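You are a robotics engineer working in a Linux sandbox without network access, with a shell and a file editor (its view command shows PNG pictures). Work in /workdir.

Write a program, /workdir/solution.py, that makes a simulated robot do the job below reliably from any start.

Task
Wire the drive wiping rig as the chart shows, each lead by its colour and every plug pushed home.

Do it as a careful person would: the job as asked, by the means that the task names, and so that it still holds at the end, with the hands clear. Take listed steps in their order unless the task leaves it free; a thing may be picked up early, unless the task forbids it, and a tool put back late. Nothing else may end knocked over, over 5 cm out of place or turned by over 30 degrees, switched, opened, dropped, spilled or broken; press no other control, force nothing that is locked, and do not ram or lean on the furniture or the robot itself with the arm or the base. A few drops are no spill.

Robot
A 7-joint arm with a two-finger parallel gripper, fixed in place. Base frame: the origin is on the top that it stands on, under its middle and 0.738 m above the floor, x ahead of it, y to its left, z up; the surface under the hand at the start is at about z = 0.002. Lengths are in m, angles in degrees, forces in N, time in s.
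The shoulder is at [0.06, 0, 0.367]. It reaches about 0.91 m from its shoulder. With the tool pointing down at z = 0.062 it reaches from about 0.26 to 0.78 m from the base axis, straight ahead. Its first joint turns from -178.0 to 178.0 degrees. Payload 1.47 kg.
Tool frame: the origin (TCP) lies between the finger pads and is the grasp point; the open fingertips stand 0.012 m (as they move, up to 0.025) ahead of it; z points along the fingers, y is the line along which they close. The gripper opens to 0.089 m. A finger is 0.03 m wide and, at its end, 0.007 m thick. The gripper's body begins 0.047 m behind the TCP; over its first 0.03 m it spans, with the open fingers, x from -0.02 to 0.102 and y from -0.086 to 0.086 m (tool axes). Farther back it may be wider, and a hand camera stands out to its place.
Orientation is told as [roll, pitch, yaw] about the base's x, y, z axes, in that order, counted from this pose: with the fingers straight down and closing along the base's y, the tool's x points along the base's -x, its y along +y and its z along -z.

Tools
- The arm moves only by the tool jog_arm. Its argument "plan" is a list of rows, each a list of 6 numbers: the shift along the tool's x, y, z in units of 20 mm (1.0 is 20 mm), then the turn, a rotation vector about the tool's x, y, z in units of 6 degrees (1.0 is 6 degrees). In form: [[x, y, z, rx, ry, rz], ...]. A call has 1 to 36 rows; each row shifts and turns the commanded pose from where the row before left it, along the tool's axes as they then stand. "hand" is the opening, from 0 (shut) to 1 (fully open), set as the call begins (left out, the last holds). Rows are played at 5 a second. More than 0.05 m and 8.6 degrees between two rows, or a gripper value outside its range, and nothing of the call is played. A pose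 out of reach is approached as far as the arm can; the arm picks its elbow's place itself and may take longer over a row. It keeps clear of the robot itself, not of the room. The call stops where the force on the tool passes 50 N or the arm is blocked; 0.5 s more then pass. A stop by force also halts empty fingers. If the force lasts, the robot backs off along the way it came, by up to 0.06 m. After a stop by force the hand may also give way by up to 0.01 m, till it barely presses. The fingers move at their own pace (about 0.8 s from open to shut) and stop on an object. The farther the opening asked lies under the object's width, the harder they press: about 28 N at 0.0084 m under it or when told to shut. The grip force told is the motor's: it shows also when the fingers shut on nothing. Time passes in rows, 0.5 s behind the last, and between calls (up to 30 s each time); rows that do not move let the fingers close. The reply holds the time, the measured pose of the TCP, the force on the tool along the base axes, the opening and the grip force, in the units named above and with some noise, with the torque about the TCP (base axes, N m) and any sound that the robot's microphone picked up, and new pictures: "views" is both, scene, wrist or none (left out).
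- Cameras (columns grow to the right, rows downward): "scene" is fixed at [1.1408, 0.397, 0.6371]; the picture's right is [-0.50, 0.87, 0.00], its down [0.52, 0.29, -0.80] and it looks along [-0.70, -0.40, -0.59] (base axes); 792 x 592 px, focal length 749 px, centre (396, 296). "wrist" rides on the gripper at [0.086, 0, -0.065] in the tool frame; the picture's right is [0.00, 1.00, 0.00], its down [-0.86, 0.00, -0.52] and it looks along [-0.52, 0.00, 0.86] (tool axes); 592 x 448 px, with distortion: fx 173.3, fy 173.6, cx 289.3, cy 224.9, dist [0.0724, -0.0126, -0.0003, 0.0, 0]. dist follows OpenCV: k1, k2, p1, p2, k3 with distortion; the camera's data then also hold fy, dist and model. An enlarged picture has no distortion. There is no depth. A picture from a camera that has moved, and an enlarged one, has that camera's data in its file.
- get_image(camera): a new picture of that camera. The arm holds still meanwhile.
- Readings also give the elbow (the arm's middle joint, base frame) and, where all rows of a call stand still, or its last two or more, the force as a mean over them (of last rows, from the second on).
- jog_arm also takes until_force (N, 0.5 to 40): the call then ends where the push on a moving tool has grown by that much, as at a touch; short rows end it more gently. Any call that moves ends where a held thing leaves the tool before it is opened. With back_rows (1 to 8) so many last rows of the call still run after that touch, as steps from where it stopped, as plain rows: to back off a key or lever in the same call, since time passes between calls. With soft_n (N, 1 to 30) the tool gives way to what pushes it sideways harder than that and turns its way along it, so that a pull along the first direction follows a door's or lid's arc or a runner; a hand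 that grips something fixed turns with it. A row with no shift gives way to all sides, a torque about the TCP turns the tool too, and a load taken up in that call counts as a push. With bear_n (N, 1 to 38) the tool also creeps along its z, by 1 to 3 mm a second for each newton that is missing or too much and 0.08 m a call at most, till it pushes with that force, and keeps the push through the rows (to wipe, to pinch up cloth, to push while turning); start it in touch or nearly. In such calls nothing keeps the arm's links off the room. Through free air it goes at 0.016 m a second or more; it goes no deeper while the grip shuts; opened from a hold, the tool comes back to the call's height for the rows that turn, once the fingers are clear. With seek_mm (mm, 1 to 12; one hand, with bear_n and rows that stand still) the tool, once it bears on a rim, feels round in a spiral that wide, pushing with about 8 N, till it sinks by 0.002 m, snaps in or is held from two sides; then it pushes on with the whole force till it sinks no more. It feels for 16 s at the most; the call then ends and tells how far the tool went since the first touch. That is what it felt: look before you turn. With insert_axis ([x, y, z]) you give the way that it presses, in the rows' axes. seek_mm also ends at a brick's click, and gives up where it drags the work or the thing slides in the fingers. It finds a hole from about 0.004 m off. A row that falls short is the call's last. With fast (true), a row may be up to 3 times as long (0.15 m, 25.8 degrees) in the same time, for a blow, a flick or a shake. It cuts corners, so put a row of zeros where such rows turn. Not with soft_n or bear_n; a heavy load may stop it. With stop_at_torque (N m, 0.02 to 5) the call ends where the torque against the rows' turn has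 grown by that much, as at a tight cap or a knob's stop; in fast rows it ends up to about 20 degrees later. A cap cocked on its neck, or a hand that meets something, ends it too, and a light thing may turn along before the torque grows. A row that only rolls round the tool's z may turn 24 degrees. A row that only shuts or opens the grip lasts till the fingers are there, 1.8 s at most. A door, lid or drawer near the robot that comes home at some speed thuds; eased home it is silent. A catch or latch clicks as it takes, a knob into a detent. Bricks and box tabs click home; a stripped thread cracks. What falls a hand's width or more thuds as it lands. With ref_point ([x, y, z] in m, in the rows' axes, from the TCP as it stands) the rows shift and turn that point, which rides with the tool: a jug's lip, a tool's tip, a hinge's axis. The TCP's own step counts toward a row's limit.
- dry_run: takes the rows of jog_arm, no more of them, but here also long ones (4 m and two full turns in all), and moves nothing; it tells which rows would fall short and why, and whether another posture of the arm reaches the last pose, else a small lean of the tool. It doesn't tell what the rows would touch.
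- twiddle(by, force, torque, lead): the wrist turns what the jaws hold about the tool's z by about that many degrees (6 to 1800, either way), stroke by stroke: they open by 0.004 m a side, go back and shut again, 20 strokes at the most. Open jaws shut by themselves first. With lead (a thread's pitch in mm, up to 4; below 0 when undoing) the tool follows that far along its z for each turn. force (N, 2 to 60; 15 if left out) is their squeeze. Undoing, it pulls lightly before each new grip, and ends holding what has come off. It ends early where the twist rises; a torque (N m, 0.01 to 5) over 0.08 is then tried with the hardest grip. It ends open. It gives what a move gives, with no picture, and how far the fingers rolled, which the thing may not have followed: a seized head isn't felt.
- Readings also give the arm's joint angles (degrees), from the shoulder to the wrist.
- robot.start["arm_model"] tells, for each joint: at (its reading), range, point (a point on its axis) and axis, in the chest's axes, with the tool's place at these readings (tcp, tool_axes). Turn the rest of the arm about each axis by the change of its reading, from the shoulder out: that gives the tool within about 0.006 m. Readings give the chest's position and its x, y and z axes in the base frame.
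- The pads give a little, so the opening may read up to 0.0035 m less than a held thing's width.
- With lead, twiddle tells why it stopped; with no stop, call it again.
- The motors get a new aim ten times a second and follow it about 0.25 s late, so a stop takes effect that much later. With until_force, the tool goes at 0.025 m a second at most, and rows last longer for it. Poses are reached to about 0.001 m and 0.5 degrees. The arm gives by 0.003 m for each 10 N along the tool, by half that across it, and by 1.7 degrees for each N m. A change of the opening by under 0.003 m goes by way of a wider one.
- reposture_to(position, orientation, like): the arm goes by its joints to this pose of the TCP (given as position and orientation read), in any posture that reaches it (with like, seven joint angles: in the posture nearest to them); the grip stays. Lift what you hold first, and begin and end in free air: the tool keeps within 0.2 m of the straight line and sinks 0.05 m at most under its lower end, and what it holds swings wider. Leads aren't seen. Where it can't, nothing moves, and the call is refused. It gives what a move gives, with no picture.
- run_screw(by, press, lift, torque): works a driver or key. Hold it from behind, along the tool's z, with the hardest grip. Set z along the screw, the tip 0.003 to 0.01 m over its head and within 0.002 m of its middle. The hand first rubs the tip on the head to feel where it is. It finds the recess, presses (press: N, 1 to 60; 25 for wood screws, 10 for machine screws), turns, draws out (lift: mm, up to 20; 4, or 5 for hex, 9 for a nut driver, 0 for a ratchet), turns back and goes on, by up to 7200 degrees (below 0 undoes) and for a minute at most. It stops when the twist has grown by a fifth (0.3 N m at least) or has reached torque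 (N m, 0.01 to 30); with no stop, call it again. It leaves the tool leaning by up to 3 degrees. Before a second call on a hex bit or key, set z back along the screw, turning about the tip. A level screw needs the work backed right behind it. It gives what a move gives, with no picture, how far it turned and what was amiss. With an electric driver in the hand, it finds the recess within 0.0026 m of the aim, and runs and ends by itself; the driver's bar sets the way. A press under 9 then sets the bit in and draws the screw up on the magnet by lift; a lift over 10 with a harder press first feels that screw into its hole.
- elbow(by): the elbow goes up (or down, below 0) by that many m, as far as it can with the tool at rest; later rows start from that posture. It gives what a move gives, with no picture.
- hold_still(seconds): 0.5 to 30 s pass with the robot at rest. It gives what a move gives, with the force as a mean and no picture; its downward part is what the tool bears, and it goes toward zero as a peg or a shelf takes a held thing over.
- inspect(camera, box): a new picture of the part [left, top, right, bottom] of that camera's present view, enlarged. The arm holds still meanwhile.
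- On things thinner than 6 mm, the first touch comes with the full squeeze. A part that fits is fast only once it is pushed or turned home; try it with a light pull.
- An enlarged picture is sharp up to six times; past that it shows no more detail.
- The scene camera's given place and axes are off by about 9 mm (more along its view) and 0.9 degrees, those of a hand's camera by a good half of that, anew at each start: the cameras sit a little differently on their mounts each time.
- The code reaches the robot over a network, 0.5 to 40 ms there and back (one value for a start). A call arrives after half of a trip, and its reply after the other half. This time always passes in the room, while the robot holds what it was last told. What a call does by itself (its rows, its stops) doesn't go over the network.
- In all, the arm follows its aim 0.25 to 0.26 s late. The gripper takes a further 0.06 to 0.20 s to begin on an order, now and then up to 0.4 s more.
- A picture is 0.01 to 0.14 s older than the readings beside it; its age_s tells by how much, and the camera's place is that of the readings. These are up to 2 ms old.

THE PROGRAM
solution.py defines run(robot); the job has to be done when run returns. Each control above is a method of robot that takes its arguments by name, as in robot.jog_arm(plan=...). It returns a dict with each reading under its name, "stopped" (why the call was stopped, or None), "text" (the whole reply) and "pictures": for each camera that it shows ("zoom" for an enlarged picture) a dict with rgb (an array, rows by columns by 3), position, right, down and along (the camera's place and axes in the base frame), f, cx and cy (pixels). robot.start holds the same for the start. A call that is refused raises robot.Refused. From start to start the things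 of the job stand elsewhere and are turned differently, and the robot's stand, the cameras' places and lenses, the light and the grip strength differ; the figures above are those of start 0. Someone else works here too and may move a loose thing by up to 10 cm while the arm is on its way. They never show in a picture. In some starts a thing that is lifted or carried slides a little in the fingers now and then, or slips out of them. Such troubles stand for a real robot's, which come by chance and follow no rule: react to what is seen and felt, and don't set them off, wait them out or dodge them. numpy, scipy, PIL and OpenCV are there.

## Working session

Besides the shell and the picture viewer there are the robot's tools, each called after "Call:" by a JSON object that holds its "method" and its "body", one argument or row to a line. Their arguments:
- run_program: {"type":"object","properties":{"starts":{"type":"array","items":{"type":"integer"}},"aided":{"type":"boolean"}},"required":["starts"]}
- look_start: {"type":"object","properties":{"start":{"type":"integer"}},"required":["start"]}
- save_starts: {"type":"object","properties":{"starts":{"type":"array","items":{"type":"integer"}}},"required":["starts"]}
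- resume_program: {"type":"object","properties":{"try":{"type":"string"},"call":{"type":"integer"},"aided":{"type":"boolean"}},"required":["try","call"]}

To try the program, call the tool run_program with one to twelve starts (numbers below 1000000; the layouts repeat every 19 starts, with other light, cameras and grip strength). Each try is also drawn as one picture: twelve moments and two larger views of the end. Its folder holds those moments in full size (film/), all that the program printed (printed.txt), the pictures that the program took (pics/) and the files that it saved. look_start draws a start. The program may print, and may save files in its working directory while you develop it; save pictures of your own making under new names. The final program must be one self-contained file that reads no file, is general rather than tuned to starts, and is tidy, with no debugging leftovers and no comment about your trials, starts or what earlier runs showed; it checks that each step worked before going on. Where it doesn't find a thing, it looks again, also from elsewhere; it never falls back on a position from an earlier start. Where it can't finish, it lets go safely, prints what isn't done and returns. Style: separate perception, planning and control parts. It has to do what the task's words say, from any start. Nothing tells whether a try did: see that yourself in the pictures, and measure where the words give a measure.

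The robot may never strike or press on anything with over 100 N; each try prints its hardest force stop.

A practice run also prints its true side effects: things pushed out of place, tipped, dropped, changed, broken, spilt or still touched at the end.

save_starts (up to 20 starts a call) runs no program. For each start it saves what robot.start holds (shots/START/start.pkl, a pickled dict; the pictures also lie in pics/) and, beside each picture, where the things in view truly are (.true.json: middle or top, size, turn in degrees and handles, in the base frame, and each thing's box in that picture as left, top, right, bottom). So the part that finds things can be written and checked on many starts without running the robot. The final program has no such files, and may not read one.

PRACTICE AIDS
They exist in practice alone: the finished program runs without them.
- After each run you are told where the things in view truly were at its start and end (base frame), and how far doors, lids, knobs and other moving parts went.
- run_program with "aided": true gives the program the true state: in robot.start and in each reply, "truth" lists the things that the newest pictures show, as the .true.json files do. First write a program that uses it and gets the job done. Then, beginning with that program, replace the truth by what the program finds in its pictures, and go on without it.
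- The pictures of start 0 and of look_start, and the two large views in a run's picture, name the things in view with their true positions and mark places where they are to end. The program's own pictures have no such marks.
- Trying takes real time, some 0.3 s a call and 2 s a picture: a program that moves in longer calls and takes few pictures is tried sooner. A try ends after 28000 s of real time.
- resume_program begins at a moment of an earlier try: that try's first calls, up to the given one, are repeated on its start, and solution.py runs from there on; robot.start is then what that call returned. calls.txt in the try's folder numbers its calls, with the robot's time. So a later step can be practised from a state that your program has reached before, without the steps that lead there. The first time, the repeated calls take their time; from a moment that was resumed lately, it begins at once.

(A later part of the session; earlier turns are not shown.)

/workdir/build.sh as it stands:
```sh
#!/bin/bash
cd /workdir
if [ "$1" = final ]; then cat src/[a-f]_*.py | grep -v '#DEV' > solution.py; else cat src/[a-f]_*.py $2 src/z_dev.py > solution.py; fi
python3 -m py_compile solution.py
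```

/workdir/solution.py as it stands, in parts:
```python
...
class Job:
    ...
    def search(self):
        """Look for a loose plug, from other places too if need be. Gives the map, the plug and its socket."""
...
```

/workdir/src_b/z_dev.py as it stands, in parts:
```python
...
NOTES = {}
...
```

```bash
cd /workdir && cat src/d_plan.py
```

```text
# ======================================================================================
# Planning
# ======================================================================================
class Grip:
    """A tool pose and the opening with which the fingers come down to it.

    sink is how far the fingers reach below the top of what they take. A true grip holds a
    plug so that it can be pushed into a socket. way is the line along which they come down.
    """

    def __init__(self, position, axes, gap, sink=0.0, true=False, way=UP):
        self.position, self.axes, self.gap, self.sink, self.true, self.way = position, axes, gap, sink, true, way
        self.fingertips = position + FINGER_END * axes[:, 2]

    def above(self, height=0.0):
        return self.position + height * self.way, self.axes

    def following(self, before, after):
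        """The same grip on a plug that has moved over the table."""
        swing = turn(UP, after.heading - before.heading)
        position = np.r_[after.place[:2], before.place[2]] + swing @ (self.position - before.place)
        return Grip(position, swing @ self.axes, self.gap, self.sink, self.true, swing @ self.way)


class Surroundings:
    """What lies round a loose plug, in that plug's axes."""

    def __init__(self, bench, plug):
        points, sights, colours, bulky = bench.clutter(plug.place, 0.09)
        x, y, _ = plug.local(points).T
        itself = (np.abs(x) < 0.024) & (np.abs(y) < plug.breadth / 2 + np.where(bulky, 0.005, 0.002))
        tail = np.abs(y) < -0.003 - 0.35 * x
        glints = (np.abs(x) < 0.029) & (np.abs(y) < plug.breadth / 2)
        foreign = ~((colours == plug.colour) & (itself | tail)) & ~((colours == "white") & glints)
        self.on_table = plug.local(points[foreign])
        self.bodies = plug.local(points[foreign & bulky])
        # One view does not tell how high a cable hangs, so it counts all along the line of sight.
        self.overhead = np.vstack([plug.local(points[foreign & ~bulky] + rise * sights[foreign & ~bulky])
                                   for rise in (0.01, 0.02, 0.03)])


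def count_within(points, middle, half_length, half_width):
    return int(np.all(np.abs(points[:, :2] - middle[:2]) < (half_length, half_width), axis=1).sum())


def arm_length(position, axes):
    """The distance from the shoulder to the wrist at this tool pose."""
    wrist = (position - 0.247 * axes[:, 2] - SHOULDER) @ axes
    return np.hypot(np.hypot(wrist[0], wrist[1]) - 0.076, wrist[2])


def spare_reach(position, axes):
    """How much farther the arm could stretch at this tool pose."""
    return ARM_STRETCHED - arm_length(position, axes)


def outward(position):
    """The level direction from the shoulder to a place."""
    return unit(np.arctan2(position[1], position[0] - SHOULDER[0]))


def unfolded(position, axes):
    """This tool pose, moved out from the robot if the arm cannot fold up that far."""
    while arm_length(position, axes) < ARM_FOLDED:
        position = position + 0.002 * outward(position)
    return position, axes


def drawn_in(position, axes):
    """This tool pose, moved in towards the robot if the arm would be nearly stretched there."""
    inward = -outward(position)
    while spare_reach(position, axes) < 0.03:
        position = position + 0.002 * inward
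    return position, axes


def wrist_angle(position, heading):
    """About the last joint's angle for a hand that points down, with the elbow straight up."""
    middle = np.radians(-50)
    return middle + wrap(np.pi + np.arctan2(position[1], position[0] - SHOULDER[0]) - heading - middle)


def hand_points(gap):
    """Points all over the hand in the tool's frame, at this opening."""
    half = gap / 2
    parts = [((-FINGER_HALF, FINGER_HALF), half + FINGER_THICK, (0.012, FINGER_END)),     # fingertips
             ((-FINGER_HALF, FINGER_HALF), half + 0.015, (-0.03, 0.012)),                 # fingers
             ((-0.012, 0.012), 0.062 + 0.27 * gap, (-0.085, -0.04)),                      # knuckles
             ((-0.025, 0.025), 0.056, (-0.08, -0.047)),                                   # body
             ((-0.06, 0.045), 0.056, (-0.2, -0.08)),                                      # wrist
             ((0.03, 0.104), 0.022, (-0.1, -0.047))]                                      # camera
    return np.vstack([block(*(np.linspace(low, high, 2 + int((high - low) / 0.014))
                              for low, high in (x, (-y, y), z))) for x, y, z in parts])


def hand_is_clear(rig, position, axes, gap, margin=0.003):
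    """Whether the hand keeps off the table, the boxes, seated plugs, the drives, the chart and the robot."""
    hand = hand_points(gap)
    points = position + hand @ axes.T
    local = rig.local(points)

    def inside(cloud, low, high, extra=0.0):
        return np.all((cloud > np.array(low) - margin - extra) & (cloud < np.array(high) + margin + extra),
                      axis=1).any()

    return not (points[hand[:, 2] < -0.035, 2].min() < rig.table_z + 0.03
                or inside(local, (-ROW_HALF, -BOX_DEPTH, 0), (ROW_HALF, 0, BOX_TOP))
                or inside(local, (-ROW_HALF, -BOX_DEPTH, 0), (ROW_HALF, -0.075, 0.115), 0.004)
                or inside(local, (-0.28, -0.4, 0), (0.28, -0.125, 0.28), 0.004)
                or any(inside(local, (s - 0.009, 0, 0), (s + 0.009, 0.05, rig.socket_z + PLUG_HEIGHT / 2))
                       for s in SOCKET_S[list(rig.seated)])
                or inside(points, STAND_LOW, STAND_HIGH, 0.006)
                or np.linalg.norm(points[:, :2] - SHOULDER[:2], axis=1).min() < 0.09 + margin)


def can_reach(rig, grip, margin=0.0):
    angle = np.degrees(wrist_angle(grip.position, heading_of(grip.axes)))
    return (spare_reach(*grip.above()) > 0.008 + margin and arm_length(*grip.above(0.02)) > ARM_FOLDED + margin
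            and -190 < angle < 105
            and all(hand_is_clear(rig, *grip.above(height), grip.gap, 0.003 + margin) for height in (0, 0.04)))


def body_grip(plug, floor, play=0.005, shift=0.0, back=0, side=0, reverse=False):
    """A grip astride a plug with the fingers' lowest corner just above a floor; None if it would not hold.

    play is the room beside each finger; shift moves the fingers towards the tip.
    """
    axes = tool_axes(plug.heading + np.pi * reverse, back, side)
    gap = plug.breadth + 2 * play
    pitch, roll = np.abs(axes[2, :2])
    lowest = max(floor, plug.place[2] - PLUG_HEIGHT / 2 - 0.001) + 0.0015
    rise = lowest + FINGER_HALF * pitch + (gap / 2 + FINGER_THICK) * roll - plug.place[2]
    left = unit(plug.heading + np.pi / 2)
    ends = plug.place + (shift - 0.004) * unit(plug.heading) + rise * (UP - left * axes[2, 1] / (left @ axes[:, 1]))
    depth = PLUG_HEIGHT / 2 - rise - (plug.width / 2 + 0.002) * roll + 0.007 * pitch
    if depth < 0.0045:
        return None
    true = depth > 0.0078 and not reverse and shift == 0 and 0 <= back <= 14 and abs(side) <= 8
    return Grip(ends - FINGER_END * axes[:, 2], axes, gap, plug.corners()[:, 2].max() - lowest, true)


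def leaning_grip(rig, plug):
    """A true grip that comes in aslant to meet a rolled plug squarely, or None if there is no room for it."""
    for short in np.radians((0, 4, 8, 12)):
        side = plug.roll - np.sign(plug.roll) * short
        axes = tool_axes(plug.heading, side=np.degrees(side))
        gap, way = np.ptp(plug.corners() @ axes[:, 1]) + 0.006, axes[:, 2] / axes[2, 2]
        rise = max(rig.table_z + 0.001 + (gap / 2 + FINGER_THICK) * abs(np.sin(side)) - plug.place[2], -0.005)
        ends = plug.place - 0.004 * unit(plug.heading) + rise * way
        grip = Grip(ends - FINGER_END * axes[:, 2], axes, gap, 0.015 - rise, True, way)
        if rise < 0.002 and can_reach(rig, grip):
            return grip
    return None


def plan_plug_grip(rig, plug, around=None):
    """The true grip that meets a plug most squarely, else one that will do to move it, else None."""
    grip = leaning_grip(rig, plug) if plug.rolled else None
    if grip:
        return grip
    styles = [(0.0, back, side, reverse) for back in (0, 7, -10, 14, -20, 20, -30)
              for side in (0, -4, 4, -8, 8, -14, 14) for reverse in (False, True)]
    styles += [(shift, 0, 0, reverse) for shift in (-0.008, -0.017, 0.012, 0.024) for reverse in (False, True)]
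    styles.sort(key=lambda style: 1000 * abs(style[0]) + abs(style[1]) + 2 * abs(style[2]) + style[3])
    makeshift = None
    for style in styles:
        floor, play = rig.table_z, 0.005
        fingers = (np.array([style[0] - 0.004, 0.0]), FINGER_HALF + 0.002)
        if around and count_within(around.on_table, *fingers, plug.breadth / 2 + 0.0135) > 5:
            floor, play = rig.table_z + CABLE_WIDTH, 0.0025
            if count_within(around.bodies, *fingers, plug.breadth / 2 + 0.0095) > 5:
                continue
        grip = body_grip(plug, floor, play, *style)
        if grip and (grip.true or not makeshift) and can_reach(rig, grip):
            if grip.true:
                return grip
            makeshift = grip
    return makeshift


def plan_sweep(rig, plug, grip, around):
    """If cables hang over a plug: the offset at which the shut fingers can come down to sweep them aside."""
    middle = plug.local(grip.fingertips)
    if count_within(around.overhead, middle, FINGER_HALF + 0.002, grip.gap / 2 + FINGER_THICK + 0.001) <= 8:
        return None
    offsets = block(np.arange(-0.04, 0.041, 0.004), np.arange(-0.03, 0.031, 0.002), [0.0])
    costs = [0.001 * count_within(around.overhead, middle + offset, FINGER_HALF + 0.002, FINGER_THICK + 0.0025)
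             + 3 * abs(offset[0]) + abs(offset[1]) for offset in offsets]
    for offset in offsets[np.argsort(costs)] @ turn(UP, plug.heading).T:
        if hand_is_clear(rig, grip.position + offset + grip.sink * UP, grip.axes, 0.0):
            return offset
    return None


def plan_way_out(rig, plug, grip, around, sweep):
    """If something is over or close before a plug's tip: the tool pose to draw it back to before lifting it."""
    tip = plug.place + PLUG_HALF * plug.axes[:, 0]
    s, d, _ = rig.local(tip)
    # Cables behind the place where the fingers came down stay behind them.
    entry = plug.local(grip.fingertips if sweep is None else grip.fingertips + sweep)[0]
    x, y, _ = around.overhead.T
    if any(np.linalg.norm(seated.place - tip) < 0.06 for seated in rig.seated.values()):
        way = max(0.09 - rig.local(plug.place)[1], 0.02) * rig.out
    elif ((x > entry) & (x < 0.03) & (np.abs(y) < plug.width / 2 + 0.005)).sum() > 8:
        way = -0.035 * unit(plug.heading)
    elif abs(s) < ROW_HALF + 0.02 and d < 0.02:
        way = (0.035 - d) * rig.out
    else:
        return None
    end = Grip(grip.position + way + 0.004 * UP, grip.axes, plug.width)
    return end.above() if can_reach(rig, end, -0.002) else None


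def room_map(bench, colour):
    """For each cell, the distance to the nearest other lead."""
    others = cv2.morphologyEx(np.uint8(bench.others(colour)), cv2.MORPH_OPEN, disc(1))
    return cv2.distanceTransform(1 - others, cv2.DIST_L2, 3) / 1000


def awkwardness(bench, room, plug):
    """0 for a place where a plug lies free and is easy to take, more the worse it is."""
    rig = bench.rig
    d = rig.local(plug.place)[1]
    grip = body_grip(plug, rig.table_z)
    cost = 12 * max(0.0, 0.032 - room[bench.cells(plug.place)])
    cost += 10 * max(0.0, 0.085 - d) + 20 * max(0.0, d - 0.24)
    cost += 6 * max(0.0, 0.03 - spare_reach(*grip.above())) + 0.3 * (not can_reach(rig, grip, 0.012))
    return cost + sum(20 * max(0.0, np.linalg.norm(anchor - plug.place) - 0.28) for anchor in rig.anchors(plug.colour))


def unrolled(rig, plug, grip):
    """The grip on a rolled plug with the hand leaned over, so as to set the plug down flatter."""
    forward = unit(plug.heading)
    lean = np.arcsin(np.cross(UP, forward) @ grip.axes[:, 2])
    spin = turn(forward, np.clip(lean - plug.roll, -np.radians(28), np.radians(28)) - lean)
    position, axes = plug.place + spin @ (grip.position - plug.place), spin @ grip.axes
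    lift = rig.table_z + 0.001 - (position + hand_points(grip.gap) @ axes.T)[:, 2].min()
    return Grip(position + lift * UP, axes, grip.gap)


def plan_lay_down(bench, plug, grip, shunned):
    """The grip in which to lay a held plug down again: near by, easy to take and off the shunned places.

    A cable that is pushed back on itself buckles and rolls its plug over, so it is rather drawn out.
    """
    rig, room = bench.rig, room_map(bench, plug.colour)
    cable = [place for length, place in bench.follow(plug.colour, plug.place) if 0.05 < length < 0.13]
    onward = np.arctan2(*(plug.place - cable[-1])[1::-1]) if cable else plug.heading
    options = []
    for place in rig.corners(np.arange(-0.28, 0.29, 0.02), np.arange(0.07, 0.24, 0.02), [plug.place[2]]):
        for slant in np.radians((0, -25, 25, -50, 50)):
            swing = wrap(rig.heading + slant - plug.heading)
            laid = plug.at(place, turn(UP, swing) @ plug.axes)
            effort = np.linalg.norm(place - plug.place) + 0.02 * abs(swing) + 0.03 * abs(slant)
            effort += sum(4 * max(0.0, 0.03 - np.linalg.norm((place - spot)[:2])) for spot in shunned)
            if plug.rolled or rig.anchors(plug.colour):
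                bent = abs(wrap(laid.heading - onward)) - abs(wrap(plug.heading - onward))
                effort += 3 * max(0.0, 0.05 * plug.rolled + 0.02 * bent - (place - plug.place) @ unit(onward))
            options.append((effort, laid))
    best = (np.inf, grip)
    if plug.rolled:
        grip = unrolled(rig, plug, grip)
    for effort, laid in sorted(options, key=lambda option: option[0]):
        if effort >= best[0]:
            break
        cost = effort + awkwardness(bench, room, laid.at(laid.place, turn(UP, laid.heading)))
        if cost < best[0] and can_reach(rig, grip.following(plug, laid)):
            best = (cost, grip.following(plug, laid))
    return best[1]


def cable_grip(bench, colour, place, towards, shunned):
    """A pinch on a piece of cable near a place, best astride the bearing towards; None if it isn't free."""
    found = bench.cable_at(colour, place)
    if found is None:
        return None
    middle, bearing = found
    points, _, colours, bulky = bench.clutter(middle, 0.04)
    x, y, _ = np.abs((points - middle) @ turn(UP, bearing)).T
    if ((x < 0.017) & (y < 0.015) & ((colours != colour) | bulky | (y > 0.0065))).sum() > 5:
        return None
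    if bench.rig.local(middle)[1] > 0.29 or any(np.linalg.norm((middle - spot)[:2]) < 0.02 for spot in shunned):
        return None
    if np.cos(bearing - towards) < 0:
        bearing += np.pi
    for back in (0, 10, -10):
        for heading in (bearing, bearing + np.pi):
            axes = tool_axes(heading, back)
            ends = np.r_[middle[:2], bench.rig.table_z + FINGER_HALF * abs(axes[2, 0])]
            grip = Grip(ends - FINGER_END * axes[:, 2], axes, 0.014)
            if can_reach(bench.rig, grip):
                return grip
    return None


def plan_tow(bench, plug, shunned):
    """A pinch on a plug's cable and the pull that draws the plug to a better place; or None."""
    rig, room = bench.rig, room_map(bench, plug.colour)
    best, tried = (np.inf, None), 0
    for length, place in bench.follow(plug.colour, plug.place):
        to_plug = plug.place - place
        towards = np.arctan2(to_plug[1], to_plug[0])
        grip = cable_grip(bench, plug.colour, place, towards, shunned) if length > 0.025 else None
        if grip is None:
            continue
        for way in np.radians(np.arange(0, 360, 20)):
            for pull in (0.05, 0.08, 0.11, 0.15, 0.2, 0.25):
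                end = place + pull * unit(way)
                trail = plug.place - end
                heading = np.arctan2(trail[1], trail[0])
                lag = 0.6 * length + 0.4 * np.linalg.norm(to_plug)
                if np.linalg.norm(trail) - lag < 0.035 or not 0.09 < rig.local(end)[1] < 0.29:
                    continue
                if any(np.linalg.norm(anchor - end) > 0.38 - length for anchor in rig.anchors(plug.colour)):
                    continue
                crowded = room[bench.cells(np.linspace(place, end, 20))] < 0.015
                cost = pull * (1 + 3 * crowded.mean()) + 0.5 * length + 0.06 * abs(wrap(heading - rig.heading))
                if cost < best[0]:
                    cost += awkwardness(bench, room, plug.at(end + lag * unit(heading), turn(UP, heading)))
                if cost < best[0] and can_reach(rig, Grip(grip.position + end - place, grip.axes, grip.gap)):
                    best = (cost, (grip, end - place))
        tried += 1
        if tried >= 6 and best[1] is not None:
            break
    return best[1]


def seat(rig, index, colour, proud=0.0, skew=0.0):
    """A plug in a socket, standing out of its home position by proud and turned aside by skew."""
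    return Plug(colour, SOCKET_KIND[index], rig.socket(index) - (PLUG_HALF + proud) * unit(rig.heading + skew),
                turn(UP, rig.heading + skew))


def proudness(rig, plug):
    """How far a plug at a socket stands out of its home position."""
    return rig.local(plug.place)[1] - PLUG_HALF


def sits_square(rig, plug):
    """Whether a plug in a socket sits straight and close to the face."""
    return proudness(rig, plug) < 0.001 and abs(wrap(plug.heading - rig.heading)) < np.radians(6)


def between_fingers(plug, pose):
    """A gripped plug's pose in the tool's frame; the fingers centre it and set it square."""
    local = plug.carried(pose, IN_TOOL)
    pitch = np.arctan2(local.axes[2, 0], -local.axes[0, 0])
    return plug.at(local.place * [1, 0, 1], TOOL_DOWN @ turn([0, 1, 0], pitch))


def fit_to_insert(held):
    """Whether a plug sits deep enough in the fingers, and stands out far enough in front of them."""
    fingers = (block((-FINGER_HALF, FINGER_HALF), (0,), (-0.005, FINGER_END)) - held.place) @ held.axes
    ends = fingers[fingers[:, 2].argsort()[:2]]
    return (0.002 < fingers[:, 0].max() < PLUG_HALF - 0.0005 and ends[:, 2].mean() < 0.003
            and -held.axes[2, 2] > np.cos(np.radians(22)))


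def insertion_pose(rig, index, held, proud):
    """The tool pose that puts a plug (held: its pose in the tool's frame) in line with a socket.

    A round plug may roll, which lets the hand lean to a socket at either end of its reach.
    """
    home, poses = seat(rig, index, held.colour), []
    for roll in (0, 3, -3, 6, -6, 9, -9, 12, -12, 16, 20) if held.kind == "power" else (0,):
        axes = home.axes @ turn([1, 0, 0], np.radians(roll)) @ held.axes.T
        poses.append((home.place - axes @ held.place, axes))
    position, axes = max(poses, key=lambda pose: min(0.025, spare_reach(*pose), arm_length(*pose) - ARM_FOLDED - 0.018))
    return position + proud * rig.out, axes


def choose_plug(bench, chart, setbacks):
    """The loose plug to deal with next and its socket, or None if the map shows none.

    A lead that is begun is finished first. A lead waits while a loose one lies on it, which
    it would drag along, and a socket waits while a loose plug lies close in front of it.
    """
    rig, pairs, options = bench.rig, [], []
    for colour in sorted(set(chart)):
        empty = [i for i, name in enumerate(chart) if name == colour and i not in rig.seated]
        plugs = bench.plugs(colour, SOCKET_KIND[empty[0]])[:len(empty)] if empty else []
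        pairs += zip(sorted(plugs, key=lambda plug: rig.local(plug.place)[0]), empty)
    for plug, index in pairs:
        grip = plan_plug_grip(rig, plug)
        cost = 0.15 * setbacks[index] - 0.2 * bool(rig.anchors(plug.colour)) + 0.02 * (not (grip and grip.true))
        cost += 0.3 * np.ptp(SOCKET_S[np.array(chart) == plug.colour])
        cost += 0.25 * any(bench.crosses(upper, plug.colour)
                           for upper in {other.colour for other, _ in pairs} - {plug.colour})
        for other, _ in pairs:
            s, d, _ = rig.local(other.place)
            if other is not plug:
                cost += 0.6 * np.clip((0.05 - abs(s - SOCKET_S[index])) / 0.02, 0, 1) * np.clip((0.1 - d) / 0.05, 0, 1)
                cost += 0.1 * np.linalg.norm(other.place - rig.socket(index)) * (other.colour == plug.colour)
        options.append((cost, plug, index))
    print('  costs', [(o[1].colour[0], o[2], round(o[0], 2)) for o in options]) #DEV
    return min(options, key=lambda option: option[0])[1:] if options else None


def plan_path(rig, start, goal, gap, height):
    """Tool poses that lead up, across at a safe height and down to a goal, the way round that the wrist allows."""
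    headings = [heading_of(axes) for _, axes in (start, goal)]
    swing = wrap(headings[1] - headings[0])
    wrist = wrist_angle(start[0], headings[0]) - wrist_angle(goal[0], headings[1])
    swing += 2 * np.pi * round((wrist - swing) / (2 * np.pi))
    leans = [turn(UP, -heading) @ axes for heading, (_, axes) in zip(headings, (start, goal))]
    tilt = Rotation.from_matrix(leans[0].T @ leans[1]).as_rotvec()
    for level in (height, max(height, 0.13), max(height, 0.16)):
        first, last = (np.r_[position[:2], max(position[2], level)] for position, _ in (start, goal))
        across = [unfolded(first + share * (last - first),
                           turn(UP, headings[0] + share * swing) @ leans[0] @ turn(tilt, share))
                  for share in np.linspace(0, 1, 2 + int(max(np.linalg.norm(last - first) / 0.075, abs(swing) / 0.4)))]
        across[1:-1] = [drawn_in(*pose) for pose in across[1:-1]]
        if all(hand_is_clear(rig, *pose, gap) for pose in across):
            break
    return across + [goal]
```

```bash
cd /workdir && cat src/e_arm.py
```

```text
# ======================================================================================
# Control
# ======================================================================================
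class Setback(Exception):
    """A step did not work; the robot lets go, looks again and goes on from what it sees."""


class Arm:
    """The robot's controls in terms of (position, axes) poses in the base frame."""

    def __init__(self, robot):
        self.robot = robot
        self.mount = np.zeros(7)
        self.lens = robot.start["pictures"]["wrist"]
        self.shut = False
        self.heard_pop = False
        self._note(robot.start)
        self.aim = self.pose
        given = View(self.lens)
        self.camera_place = self.axes.T @ (given.position - self.position)
        self.camera_axes = self.axes.T @ given.axes

    @property
    def pose(self):
        return self.position, self.axes

    def _note(self, reply):
        self.position = np.array(reply["position"])
        self.axes = Rotation.from_euler("xyz", reply["orientation"], degrees=True).as_matrix() @ TOOL_DOWN
        self.force = np.array(reply.get("mean force", reply["contact_force"]))
        self.gap = reply["finger_gap"]
        self.stopped = reply["stopped"]
        self.joints = reply["joint angles"]
        self.heard = self._listen(reply)

    def _listen(self, reply):
        heard = str(reply.get("heard") or "")
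        self.heard_pop |= "pop" in heard
        return heard

    @property
    def holding(self):
        return self.shut and self.gap > 0.0012

    @property
    def contorted(self):
        """Whether the elbow has swung far out or the wrist has flipped over."""
        return abs(self.joints[2]) > 45 or abs(self.joints[4]) > 60 or self.joints[5] < 0

    def move(self, *poses, step=0.04, rest=0, gap=None, **options):
        """Go straight through the poses, then rest for some rows; tells whether nothing stopped the arm."""
        rows = []
        position, axes = self.aim
        for goal, goal_axes in poses:
            twist = Rotation.from_matrix(axes.T @ goal_axes).as_rotvec()
            count = int(np.ceil(max(np.linalg.norm(goal - position) / step,
                                    np.linalg.norm(twist) / np.radians(8)) - 1e-4))
            for _ in range(count):
                rows.append(np.r_[axes.T @ (goal - position) / 0.02, np.degrees(twist) / 6] / count)
                axes = axes @ Rotation.from_rotvec(twist / count).as_matrix()
            position = np.array(goal, float)
        rows += [np.zeros(6)] * max(rest, not rows)
        if gap is not None:
            options["hand"] = float(np.clip(gap / WIDE_OPEN, 0, 1))
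            self.shut = gap == 0
        heard = ""
        for first in range(0, len(rows), 36):
            self._note(self.robot.jog_arm(plan=np.array(rows[first:first + 36]).tolist(), **options))
            heard += self.heard
            if self.stopped:
                break
        self.heard = heard
        self._track(position, axes)
        return not self.stopped

    def _track(self, position, axes):
        """Keep count of the commanded pose, from which the next rows start."""
        if self.stopped:
            share = 1.0
        elif np.linalg.norm(self.force) > 2.5:
            share = 0.0
        else:
            share = 0.4 if np.linalg.norm(self.position - position) < 0.003 else 1.0
        twist = Rotation.from_matrix(axes.T @ self.axes).as_rotvec()
        self.aim = (position + share * (self.position - position),
                    axes @ Rotation.from_rotvec(share * twist).as_matrix())

    def shift(self, by, **options):
        return self.move((self.aim[0] + by, self.aim[1]), **options)

    def is_at(self, pose, within):
        twist = Rotation.from_matrix(self.axes.T @ pose[1]).magnitude()
        return np.linalg.norm(self.position - pose[0]) < within and twist < 20 * within

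    def settle(self, pose, within=0.001):
        """Go to a near pose and correct what is left of the error."""
        for _ in range(3):
            if not self.move(pose, step=0.012, rest=1) or self.is_at(pose, within):
                break
        if self.stopped or not self.is_at(pose, 0.004):
            raise Setback("the hand did not get to its place")

    def take_posture(self, position, axes):
        """Reach a pose in free air with the elbow up and the wrist well inside its range; tells if it did."""
        angles = Rotation.from_matrix(axes @ TOOL_DOWN).as_euler("xyz", degrees=True)
        bearing = np.degrees(np.arctan2(position[1], position[0] - SHOULDER[0]))
        like = [bearing, 0, 0, 120, 0, 60, np.degrees(wrist_angle(position, heading_of(axes)))]
        try:
            self._note(self.robot.reposture_to(position=position.tolist(), orientation=angles.tolist(),
                                               like=[float(angle) for angle in like]))
        except self.robot.Refused:
            print('REFUSED') #DEV
            return False
        self.aim = self.pose
        return not self.stopped

    def camera_at(self, place, axes):
        """The tool pose with these axes that puts the hand camera at a place."""
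        return place - axes @ self.camera_place, axes

    def look(self, points):
        """An enlarged picture from the hand that holds these points."""
        right, down, along = (self.axes @ self.camera_axes).T
        place = self.position + self.axes @ self.camera_place
        now = View(dict(self.lens, position=place, right=right, down=down, along=along), self.mount)
        size = np.array(now.rgb.shape[1::-1])
        pixels = now.project(points)
        low = np.clip(pixels.min(axis=0), 0, size - 40)
        high = np.clip(pixels.max(axis=0), low + 40, size)
        reply = self.robot.inspect(camera="wrist", box=[int(value) for value in (*low, *high)])
        self._listen(reply)
        fingers = [self.position + block((-0.016, 0.016), (side * self.gap / 2, side * (self.gap / 2 + 0.018)),
                                         (-0.035, FINGER_END)) @ self.axes.T for side in (-1, 1)]
        return View(dict(reply["pictures"]["zoom"], position=place), self.mount, fingers)
```

```bash
cd /workdir && cat src/f_job.py
```

```text
CARRY_HEIGHT = 0.088
MOST_STEPS = 80
MOST_SETBACKS = 20


class Job:
    """The steps of the wiring, each checked before the next one."""

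    def __init__(self, robot):
        self.robot = robot
        self.arm = Arm(robot)
        self.rig = None
        self.chart = None
        self.setbacks = [0] * len(SOCKET_S)
        self.grasp_tries = dict.fromkeys(COLOURS, 0)
        self.failed_pinches = []
        self.laid_at = []
        self.reseated = set()

    def travel(self, goal, height=CARRY_HEIGHT, **options):
        arm = self.arm
        path = plan_path(self.rig, arm.aim, goal, max(arm.gap, options.get("gap") or 0), height)
        if not arm.move(*path, rest=1, **options) or not arm.is_at(goal, 0.008):
            raise Setback("the hand was stopped on its way")

    def rise(self, height=CARRY_HEIGHT):
        """Lift the hand off whatever it stands astride, and on to a height."""
        arm = self.arm
        for cramped in (False, True, True):
            if arm.aim[0][2] > height - 0.005:
                break
            if cramped:
                # The folded arm cannot go straight up: slide off along the cable and go farther out.
                arm.shift(-0.045 * unit(heading_of(arm.axes)), step=0.004, until_force=4)
                arm.shift(0.04 * outward(arm.position), step=0.004, until_force=4)
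            position, axes = arm.aim
            free = position + 0.02 * (UP - axes[2, 1] * axes[:, 1])
            if not arm.move((free, axes), unfolded(np.r_[free[:2], height], axes), step=0.025):
                break

    def straighten_up(self):
        """Bring the hand high over the mat, facing the row, with the arm in its best posture."""
        arm, rig = self.arm, self.rig
        for s, height in ((-0.05, 0.36), (0.05, 0.36), (0.0, 0.45)):
            over = rig.point(s, 0.15, height)
            self.rise(0.2)
            arm.move((over, arm.aim[1]))
            if arm.position[2] > 0.15 and arm.take_posture(over, tool_axes(rig.heading)):
                break

    # ---- getting to know the rig ------------------------------------------------------
    def overviews(self):
        """Pictures of the bench: first those at hand, then new ones with the arm swung elsewhere."""
        arm = self.arm
        yield from (View(self.robot.start["pictures"][camera]) for camera in ("scene", "wrist"))
        for bearing in np.radians((0, -45, 45)):
            self.rise(0.4)
            arm.move((0.42 * unit(bearing) + 0.45 * UP, arm.aim[1]))
            for camera in ("scene", "wrist"):
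                yield View(self.robot.get_image(camera=camera)["pictures"][camera])

    def get_ready(self):
        """Find the rig and read its chart, from one overview after the other; tells whether that worked."""
        for overview in self.overviews():
            try:
                self.calibrate(self.find_row(overview))
                self.study_chart()
                return True
            except Setback as setback:
                print(f"Looking again, as {setback}.")
        return False

    def find_row(self, overview):
        """Find the boxes and turn the hand camera to their sockets. Gives that view."""
        arm = self.arm
        rough = self.rig = find_rig(overview)
        if rough is None:
            raise Setback("the docks are not to be seen")
        arm.mount = np.zeros(7)
        self.rise(0.36)
        self.straighten_up()
        arm.move(arm.camera_at(rough.point(0, 0.23, 0.18), tool_axes(rough.heading, 32)), rest=2, gap=WIDE_OPEN)
        view = arm.look(rough.corners((-0.29, 0.29), (0.0,), (0, 0.07)))
        self.rig = match_row(view, rough)
        if self.rig is None:
            raise Setback("the sockets are not to be seen")
        return view

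    def calibrate(self, first_view):
        """Fit the row's place and the camera's mount to the sockets as seen from several sides."""
        arm, sightings = self.arm, []

        def sight(view, reach):
            pixels = [(index, spot_socket(view, self.rig, index, reach)) for index in range(len(SOCKET_S))]
            sightings.extend((view.picture, index, pixel) for index, pixel in pixels if pixel is not None)
            self.rig, arm.mount, miss = adjust(sightings, self.rig, arm.mount)
            print('cal', len(sightings), (self.rig.params * 1000).round(1), (arm.mount * 1000).round(1), round(miss, 2)) #DEV
            return miss

        miss = sight(first_view, 0.005)
        for s, swing, back, side in ((0.13, 20, 20, 15), (0.05, -25, 25, 0), (-0.14, -20, 15, -12), (-0.05, 25, 5, 0)):
            axes = tool_axes(self.rig.heading + np.radians(swing), back, side)
            place = self.rig.point(s, 0, SOCKET_Z) - 0.2 * axes @ arm.camera_axes[:, 2]
            arm.move(arm.camera_at(place, axes), rest=2)
            miss = sight(arm.look(self.rig.corners((s - 0.11, s + 0.11), (0,), (0.02, 0.055))), 0.008)
        sockets_seen = {index for _, index, _ in sightings}
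        if len(sightings) < 14 or len(sockets_seen) < 8 or miss > 0.7 or np.abs(arm.mount / MOUNT_LEEWAY).max() > 5:
            raise Setback("the sightings of the sockets do not agree")
        self.travel((self.rig.point(0, 0.05, 0.065), tool_axes(self.rig.heading)))
        if sight(arm.look(self.rig.corners((-0.05, 0.05), (0,), (0.02, 0.055))), 0.004) > 0.7:
            raise Setback("the close look at the sockets does not agree")

    def study_chart(self):
        """Read which colour goes where."""
        for s, d, back in ((0, 0.2, 55), (-0.06, 0.26, 60), (0.06, 0.16, 50), (0, 0.12, 55)):
            self.travel(self.arm.camera_at(self.rig.point(s, d, 0.22), tool_axes(self.rig.heading, back)), height=0.16)
            self.chart = read_chart(self.arm.look(self.rig.corners((-0.33, 0.33), (-0.27,), (0.1, 0.27))), self.rig)
            if self.chart:
                return
        raise Setback("the chart cannot be read")

    # ---- looking at the leads ---------------------------------------------------------
    def survey(self, stations):
        """A new map of the leads, from above these (s, d) places."""
        rig, arm = self.rig, self.arm
        bench = Bench(rig)
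        if arm.contorted:
            self.straighten_up()
        for s, d in sorted(stations, key=lambda station: abs(station[0] - rig.local(arm.position)[0])):
            self.travel(arm.camera_at(rig.point(s, d, 0.3), tool_axes(rig.heading)), step=0.048, gap=0.03)
            bench.add(arm.look(rig.corners((s - 0.25, s + 0.25), (d - 0.3, d + 0.1), (0,))))
        return bench

    def search(self):
        """Look for a loose plug, from other places too if need be. Gives the map, the plug and its socket."""
        usual, others = ((-0.14, 0.22), (0.16, 0.22)), (((-0.17, 0.3), (0.2, 0.3)), ((0.0, 0.3),))
        for stations in (usual, *others):
            bench = self.survey(stations)
            choice = choose_plug(bench, self.chart, self.setbacks)
            dev_bench(bench, choice) #DEV
            if choice:
                return (bench, *choice)
        return bench, None, min(self.empty_sockets(), key=self.setbacks.__getitem__)

    def empty_sockets(self):
        return [index for index in range(len(SOCKET_S)) if index not in self.rig.seated]

    def sight_plug(self, bench, plug):
        """Measure a loose plug from above it, and map its surroundings anew."""
        view = self.arm.look(plug.corners(0.04))
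        bench.add(view)
        fits = [fit_lying_plug(plug, view, self.rig.table_z)]
        if fits[0][1] < 0.9:
            fits += [fit_lying_plug(other, view, self.rig.table_z) for other in bench.plugs(plug.colour, plug.kind)
                     if np.linalg.norm(other.place - plug.place) < 0.03]
        fitted, agreed = max(fits, key=lambda fit: fit[1])
        dev_plug('sight', fitted, agreed) #DEV
        if agreed < 0.5 or not bench.has(fitted):
            raise Setback(f"the {plug.colour} plug is not where it was seen")
        return fitted

    def sight_held(self, held, least_agreed):
        """See whether the plug has slid between the fingers. Gives its pose in the tool's frame."""
        arm = self.arm
        if abs(arm.gap - held.width) > 0.004:
            raise Setback(f"the {held.colour} plug has slipped")
        expected = held.carried(IN_TOOL, arm.pose)
        view = arm.look(expected.corners(0.012))
        fitted, agreed = fit_plug(expected, [view], (0.003, 0.001, 0.003, 0.005, 0.05, 0.01))
        dev_plug('expected', expected, 0); dev_plug('held', fitted, agreed) #DEV
        if agreed < least_agreed or np.abs(fitted.corners() - expected.corners()).max() < 0.0025:
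            return held
        return between_fingers(fitted, arm.pose)

    def sight_seats(self):
        """Look at the sockets from close by. Gives the plugs of the right colour that are seen in them."""
        arm, rig, found = self.arm, self.rig, {}
        if arm.contorted:
            self.straighten_up()
        groups = [(0, 1, 2), (3, 4, 5, 6), (7, 8, 9)][::1 if rig.local(arm.position)[0] < 0 else -1]
        for group in groups:
            places = SOCKET_S[list(group)]
            self.travel((rig.point(places.mean(), 0, 0.115), tool_axes(rig.heading)), gap=WIDE_OPEN)
            view = arm.look(rig.corners((places.min() - 0.02, places.max() + 0.02), (-0.01, 0.055), (0.03, 0.045)))
            for index in group:
                fits = [fit_plug(seat(rig, index, self.chart[index], proud, skew), [view],
                                 (0.01, 0.002, 0.0005, 0.1, 0.03, 0.1), reach=0.004)
                        for proud, skew in ((0, 0), (0.006, 0), (0.002, -0.22), (0.002, 0.22))]
                plug, agreed = max(fits, key=lambda fit: fit[1])
                dev_plug(f'seat {index} proud {(rig.local(plug.place)[1] - PLUG_HALF) * 1000:.1f}', plug, agreed) #DEV
                if agreed > 0.5:
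                    found[index] = plug
                elif index in rig.seated and len(group) > 1:
                    groups.append((index,))
        return found

    # ---- handling ---------------------------------------------------------------------
    def come_down(self, plug, grip, sweep):
        """Bring the open fingers to just above a plug, sweeping aside the cables that hang over it."""
        arm = self.arm
        over = grip.above(grip.sink + 0.002)
        if sweep is None:
            return self.travel(over, step=0.03, gap=grip.gap)
        print('sweep', (plug.local(plug.place + sweep) * 1000).round()) #DEV
        self.travel(unfolded(over[0] + sweep + 0.035 * UP, grip.axes), gap=0.0)
        if not arm.move((over[0] + sweep, grip.axes), over, step=0.004, until_force=5):
            raise Setback(f"the cables over the {plug.colour} plug do not give way")
        arm.move(rest=2, gap=grip.gap)

    def line_up(self, plug, grip):
        """From just above a plug, follow it if it has shifted. Gives the plug and the grip as they are now."""
        arm = self.arm
        for _ in range(3):
            now, agreed = fit_lying_plug(plug, arm.look(plug.corners(0.012)), self.rig.table_z)
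            dev_plug('sight', now, agreed) #DEV
            shifted = np.linalg.norm((now.place - plug.place)[:2]) > 0.003
            plug, grip = now, grip.following(plug, now)
            if agreed < 0.5 or not hand_is_clear(self.rig, *grip.above(), grip.gap, margin=0.0):
                raise Setback(f"the {plug.colour} plug has moved")
            arm.settle(grip.above(grip.sink + 0.002))
            if not shifted:
                break
        return plug, grip

    def grasp(self, plug, grip):
        """Lower the fingers beside a plug and shut them on it."""
        arm = self.arm
        if not arm.move(*map(grip.above, (0.004, 0.002, 0.001, 0.0)), step=0.004, until_force=5):
            arm.shift(0.001 * UP)
            if arm.position[2] > grip.position[2] + grip.sink - 0.004:
                raise Setback(f"something lies under the fingers beside the {plug.colour} plug")
        arm.move(rest=3, gap=0.0)
        if arm.gap < 0.011:
            raise Setback(f"the fingers missed the {plug.colour} plug")

    def pick_up(self, bench, plug):
        """Take a loose plug. Gives the plug as it lay and the grip on it, or None if there is no grip."""
        arm, rig = self.arm, self.rig
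        grip = plan_plug_grip(rig, plug)
        if grip is None:
            return None
        self.travel(unfolded(*grip.above(0.075)), gap=grip.gap)
        plug = self.sight_plug(bench, plug)
        around = Surroundings(bench, plug)
        grip = plan_plug_grip(rig, plug, around)
        if grip is None:
            return None
        sweep = plan_sweep(rig, plug, grip, around)
        self.come_down(plug, grip, sweep)
        plug, grip = self.line_up(plug, grip)
        self.grasp(plug, grip)
        grip = Grip(*arm.pose, grip.gap, grip.sink, grip.true and abs(arm.gap - plug.width) < 0.0015)
        print('grip', grip.true, round(arm.gap * 1000, 1)) #DEV
        way_out = plan_way_out(rig, plug, grip, around, sweep)
        if way_out is not None and not arm.move(grip.above(0.003), way_out, step=0.003, until_force=3.5):
            if not arm.holding or rig.local(arm.position)[1] < 0.075:
                raise Setback(f"the {plug.colour} plug is caught or has slipped")
        return plug, grip

    def carry(self, goal, tug):
        """Move a held plug; once any plug is seated, stop where a cable tugs by that many newtons."""
        self.travel(goal, step=0.025, **({"until_force": tug} if self.rig.seated else {}))

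    def set_down(self, release, tug=7):
        """Lower a held plug to the table in this grip, and lift the open hand off."""
        self.carry(release.above(0.015), tug)
        self.arm.move(*map(release.above, (0.004, 0.002, 0.001)), step=0.004, until_force=4)
        self.let_go(release.gap)

    def lay_aside(self, bench, plug, grip):
        """Set a held plug down where it can be taken anew."""
        release = plan_lay_down(bench, plug, grip, self.laid_at)
        self.laid_at.append(release.fingertips)
        self.set_down(release)

    def bring(self, index, held, gap):
        """Carry the plug that was just taken to its socket, or back again if a cable holds it."""
        arm, rig = self.arm, self.rig
        taken_at = Grip(*arm.pose, gap)
        position, axes = insertion_pose(rig, index, held, 0.06)
        tug = min(4.5 + 0.5 * self.setbacks[index], 8)
        try:
            self.carry((np.r_[position[:2], CARRY_HEIGHT], axes), tug)
            self.carry(insertion_pose(rig, index, held, TIP_LENGTH + 0.012), tug)
        except Setback:
            if arm.holding:
                self.set_down(taken_at, tug + 6)
            raise

    def let_go(self, gap, back=0.0):
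        """Open the fingers, draw them back from the sockets' face by so much, and lift them off."""
        arm = self.arm
        arm.move(rest=2, gap=max(gap, arm.gap + 0.005))
        if back:
            arm.shift(back * self.rig.out)
        self.rise()

    def tow(self, bench, plug, rough, pull):
        """Pinch a plug's cable near where a rough grip has it, and draw it along by pull."""
        arm = self.arm
        print('tow', (self.rig.local(rough.position) * 1000).round(), (pull * 1000).round()) #DEV
        self.failed_pinches.append(rough.fingertips)
        self.travel(unfolded(*rough.above(0.075)), gap=rough.gap)
        bench.add(arm.look(rough.fingertips + block((-0.06, 0.06), (-0.06, 0.06), (0,))))
        spots = rough.fingertips + block(np.linspace(-0.03, 0.03, 7), np.linspace(-0.03, 0.03, 7), [PLUG_HEIGHT / 2])
        grips = (cable_grip(bench, plug.colour, spot, heading_of(rough.axes), ())
                 for spot in sorted(spots, key=lambda spot: np.linalg.norm(spot - rough.fingertips)))
        grip = next(filter(None, grips), None)
        if grip is None:
            raise Setback(f"the {plug.colour} cable does not lie free where it was seen")
        self.travel(grip.above(0.018))
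        if arm.move(grip.above(0.003), step=0.003, until_force=4):
            arm.move(grip.above(-0.001), step=0.0006, until_force=2.5)
        arm.move(rest=3, gap=0.0)
        if not arm.holding:
            raise Setback(f"the fingers missed the {plug.colour} cable")
        arm.shift(0.008 * UP)
        if not arm.shift(pull, step=0.004, until_force=4):
            if arm.holding:
                # Pushing the cable the other way unhooks a plug that has caught behind another lead.
                arm.move((grip.position + 0.008 * UP + 0.035 * unit(plug.heading), grip.axes),
                         step=0.004, until_force=4)
            raise Setback(f"the {plug.colour} cable is caught or has slipped")
        self.let_go(grip.gap)
        self.failed_pinches.clear()

    def fetch(self, bench, plug, index):
        """Bring a plug that is hidden, hemmed in or out of reach to a better place by its cable."""
        colour = self.chart[index]
        for end in filter(None, (plug, bench.loose_end(colour, SOCKET_KIND[index]))):
            plan = plan_tow(bench, end, self.failed_pinches)
            if plan:
                return self.tow(bench, end, *plan)
        self.failed_pinches.clear()
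        raise Setback(f"no way to get hold of the {colour} lead")

    def push_home(self, index, held):
        """Feel for the socket and push the held plug in; if it snaps, let go of it. Tells whether it did."""
        arm, rig = self.arm, self.rig
        tip = held.place + (PLUG_HALF + TIP_LENGTH) * held.axes[:, 0]
        arm.move(rest=3, bear_n=17, seek_mm=5, insert_axis=(arm.axes.T @ -rig.out).tolist(), ref_point=tip.tolist())
        arm.aim = arm.pose
        proud = proudness(rig, held.carried(IN_TOOL, arm.pose))
        dev_plug('pushed', held.carried(IN_TOOL, arm.pose), proud * 1000) #DEV
        if "snap" not in arm.heard and arm.holding and -0.0035 < proud < 0.0055:
            arm.shift(-0.035 * rig.out, step=0.002, until_force=24)
            arm.aim = arm.pose
        if "snap" not in arm.heard:
            print('NO SNAP') #DEV
            return False
        rig.seated[index] = seat(rig, index, held.colour)
        self.laid_at.clear()
        fingers_slid = proudness(rig, held.carried(IN_TOOL, arm.pose)) < -0.0025
        self.let_go(held.width + 0.008, back=0.004 * fingers_slid)
        return True

    def insert(self, index, held):
        """Push the plug that is held in front of its socket home; tells whether that worked.

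        A push that fails hints that the plug has slid, so a poorer sighting of that is then believed.
        """
        arm, rig = self.arm, self.rig
        for least_agreed in (0.85, 0.6):
            held = self.sight_held(held, least_agreed)
            if not fit_to_insert(held):
                print('UNFIT') #DEV
                return False
            arm.settle(insertion_pose(rig, index, held, TIP_LENGTH + 0.003), 0.0008)
            if self.push_home(index, held):
                return True
            self.back_out(index, held)
        return False

    def back_out(self, index, held):
        self.arm.shift(0.02 * self.rig.out, step=0.004)
        self.arm.settle(insertion_pose(self.rig, index, held, TIP_LENGTH + 0.012), 0.002)

    def wire(self, bench, plug, index):
        """One step towards getting a loose plug into its socket; after two failed grasps it is towed first."""
        colour = self.chart[index]
        self.grasp_tries[colour] += 1
        taken = self.pick_up(bench, plug) if plug and self.grasp_tries[colour] <= 2 else None
        if taken is None:
            self.grasp_tries[colour] = 0
            return self.fetch(bench, plug, index)
        plug, grip = taken
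        held = between_fingers(plug, grip.above())
        if grip.true:
            self.bring(index, held, grip.gap)
        self.grasp_tries[colour] = 0
        if not (grip.true and self.insert(index, held)):
            self.lay_aside(bench, plug, grip)

    def reseat(self, index, plug):
        """Draw a plug that sits badly out of its socket, and push it in anew."""
        arm, rig = self.arm, self.rig
        print(f"The {plug.colour} plug in socket {index + 1} is seated anew.")
        self.reseated.add(index)
        self.setbacks[index] += 1
        grip = body_grip(plug, rig.table_z, play=0.003)
        self.come_down(plug, grip, None)
        arm.settle(grip.above(grip.sink + 0.002))
        self.grasp(plug, grip)
        held = between_fingers(plug, arm.pose)
        rig.seated.pop(index, None)
        self.back_out(index, held)
        if not self.insert(index, held):
            raise Setback(f"the {plug.colour} plug did not snap in")

    def check_seats(self):
        """Look which plugs are home in their sockets, and seat anew those that stand proud or askew."""
        rig, found = self.rig, self.sight_seats()
        self.arm.heard_pop = False
        for index in list(rig.seated):
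            if index not in found or proudness(rig, found[index]) > 0.002:
                del rig.seated[index]
        for index, plug in found.items():
            sound = index in rig.seated and (sits_square(rig, plug) or index in self.reseated)
            if not sound and self.setbacks[index] < MOST_SETBACKS:
                self.reseat(index, plug)

    def recover(self):
        """After a setback: set down whatever is still held, and lift the hand clear."""
        arm, rig = self.arm, self.rig
        if arm.holding:
            arm.shift(max(0.1 - rig.local(arm.position)[1], 0.0) * rig.out, step=0.005, until_force=14)
            arm.shift((rig.table_z + FINGER_END + 0.003 - arm.position[2]) * UP, step=0.002, until_force=4)
        if arm.shut:
            self.let_go(0.0)
        self.rise()

    def wire_all(self):
        """Work until every plug is seen to be home, or nothing more can be done."""
        doubtful = False
        for _ in range(MOST_STEPS):
            index = None
            try:
                if doubtful or self.arm.heard_pop or not self.empty_sockets():
                    doubtful = False
                    self.check_seats()
                    if not self.empty_sockets() and not self.arm.heard_pop:
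                        break
                    continue
                if all(self.setbacks[empty] >= MOST_SETBACKS for empty in self.empty_sockets()):
                    break
                bench, plug, index = self.search()
                doubtful = plug is None
                self.wire(bench, plug, index)
            except Setback as setback:
                print(f"Setback: {setback}.")
                doubtful |= self.rig.local(self.arm.position)[1] < 0.04
                self.recover()
            if index is not None and index not in self.rig.seated:
                self.setbacks[index] += 1
            if sum(self.setbacks) > 24: break #DEV

    def finish(self):
        """Take the open hand clear of the work."""
        if self.rig is not None:
            self.recover()
            self.rise(0.2)
            self.arm.move((self.rig.point(-0.05, 0.15, 0.28), self.arm.aim[1]), gap=WIDE_OPEN)

    def report(self):
        if self.chart is None:
            print("Not done: no lead is plugged in, as the rig or its chart could not be made out.")
        elif not self.empty_sockets():
            print("All ten plugs are home.")
        else:
            for index in self.empty_sockets():
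                print(f"Not done: socket {index + 1} from the blue dock's end lacks its {self.chart[index]} plug.")


def run(robot):
    job = Job(robot)
    try:
        if job.get_ready():
            NOTES.update(rig=job.rig.params, mount=job.arm.mount, camera_place=job.arm.camera_place) #DEV
            job.wire_all()
    except robot.Refused as refusal:
        print(f"The robot refused a step: {refusal}")
    job.finish()
    job.report()
```

```bash
cd /workdir && ./build.sh final && python3 - <<'E'
import ast,re
src=open('solution.py').read()
t=ast.parse(src)
defs=[]
for n in ast.walk(t):
    if isinstance(n,(ast.FunctionDef,ast.ClassDef)): defs.append(n.name)
for n in t.body:
    if isinstance(n,ast.Assign):
        for x in ast.walk(n):
            if isinstance(x,ast.Name) and isinstance(x.ctx,ast.Store): defs.append(x.id)
    if isinstance(n,(ast.Import,ast.ImportFrom)):
        for a in n.names: defs.append(a.asname or a.name)
for d in set(defs):
    if len(re.findall(r'\b'+d+r'\b',src))<2 and not d.startswith('__'): print('unused',d)
# unused locals
for f in ast.walk(t):
    if isinstance(f,ast.FunctionDef):
        st={x.id for x in ast.walk(f) if isinstance(x,ast.Name) and isinstance(x.ctx,ast.Store)}|{a.arg for a in f.args.args}
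        ld={x.id for x in ast.walk(f) if isinstance(x,ast.Name) and isinstance(x.ctx,ast.Load)}
        u=st-ld-{'_','self'}
        if u: print(f.name,u)
print(max(len(l) for l in src.splitlines()), len(src.splitlines()))
print([l for l in src.splitlines() if re.search(r'DEV|truth|open\(|dev_|NOTES|print\(',l)])
E
sed -n 325,365p solution.py; md5sum solution.py
```

```text
120 1640
['                print(f"Looking again, as {setback}.")', '        print(f"The {plug.colour} plug in socket {index + 1} is seated anew.")', '                print(f"Setback: {setback}.")', '            print("Not done: no lead is plugged in, as the rig or its chart could not be made out.")', '            print("All ten plugs are home.")', '                print(f"Not done: socket {index + 1} from the blue dock\'s end lacks its {self.chart[index]} plug.")', '        print(f"The robot refused a step: {refusal}")']
    def carried(self, before, after):
        """The plug as it rides with the tool from one (position, axes) pose to another."""
        change = after[1] @ before[1].T
        return self.at(after[0] + change @ (self.place - before[0]), change @ self.axes)

    def corners(self, grow=0.0):
        half = np.array([PLUG_HALF, self.width / 2, PLUG_HEIGHT / 2]) + grow
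        return self.place + block(*zip(-half, half)) @ self.axes.T

    def local(self, points):
        """Points as seen from the plug: ahead of it, to its left and above it."""
        return (points - self.place) @ turn(UP, self.heading)

    def covers(self, points, grow):
        """Which points lie over or under the body and its boot."""
        local = self.local(points)
        return ((np.abs(local[..., 0] + BOOT_LENGTH / 2) < PLUG_HALF + BOOT_LENGTH / 2 + grow)
                & (np.abs(local[..., 1]) < self.width / 2 + grow))


def colour_strength(rgb, colour):
    """High on a lead of this colour, low on the mat and on the fingers."""
    red, green, blue = np.moveaxis(np.float32(rgb), -1, 0)
    return {"red": red - np.maximum(green, blue),
            "yellow": np.minimum(red, green * 1.2) - blue,
            "green": green - np.maximum(red, blue),
            "blue": blue - np.maximum(red, green * 0.7),
            "white": np.minimum(np.minimum(red, green), blue)}[colour]


def outline(plug, view):
    """Points on the outline of a plug's rounded body as the camera sees it, and their normals."""
    cores = plug.corners(-PLUG_ROUNDING)
    cores = cores[cv2.convexHull(np.float32(view.project(cores)), returnPoints=False)[:, 0]]
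    ends = np.roll(cores, -1, axis=0)
    sides = np.cross(ends - cores, cores - view.position)
    sides *= np.sign(np.sum(sides * (cores - plug.place), axis=1, keepdims=True))
    sides /= np.linalg.norm(sides, axis=1, keepdims=True) + 1e-12
    points, normals = [], []
    for core, end, side, side_before in zip(cores, ends, sides, np.roll(sides, 1, axis=0)):
        count = max(2, int(np.linalg.norm(end - core) / 0.0016))
c735bad03031fb4564a9c55413ac0525  solution.py
```

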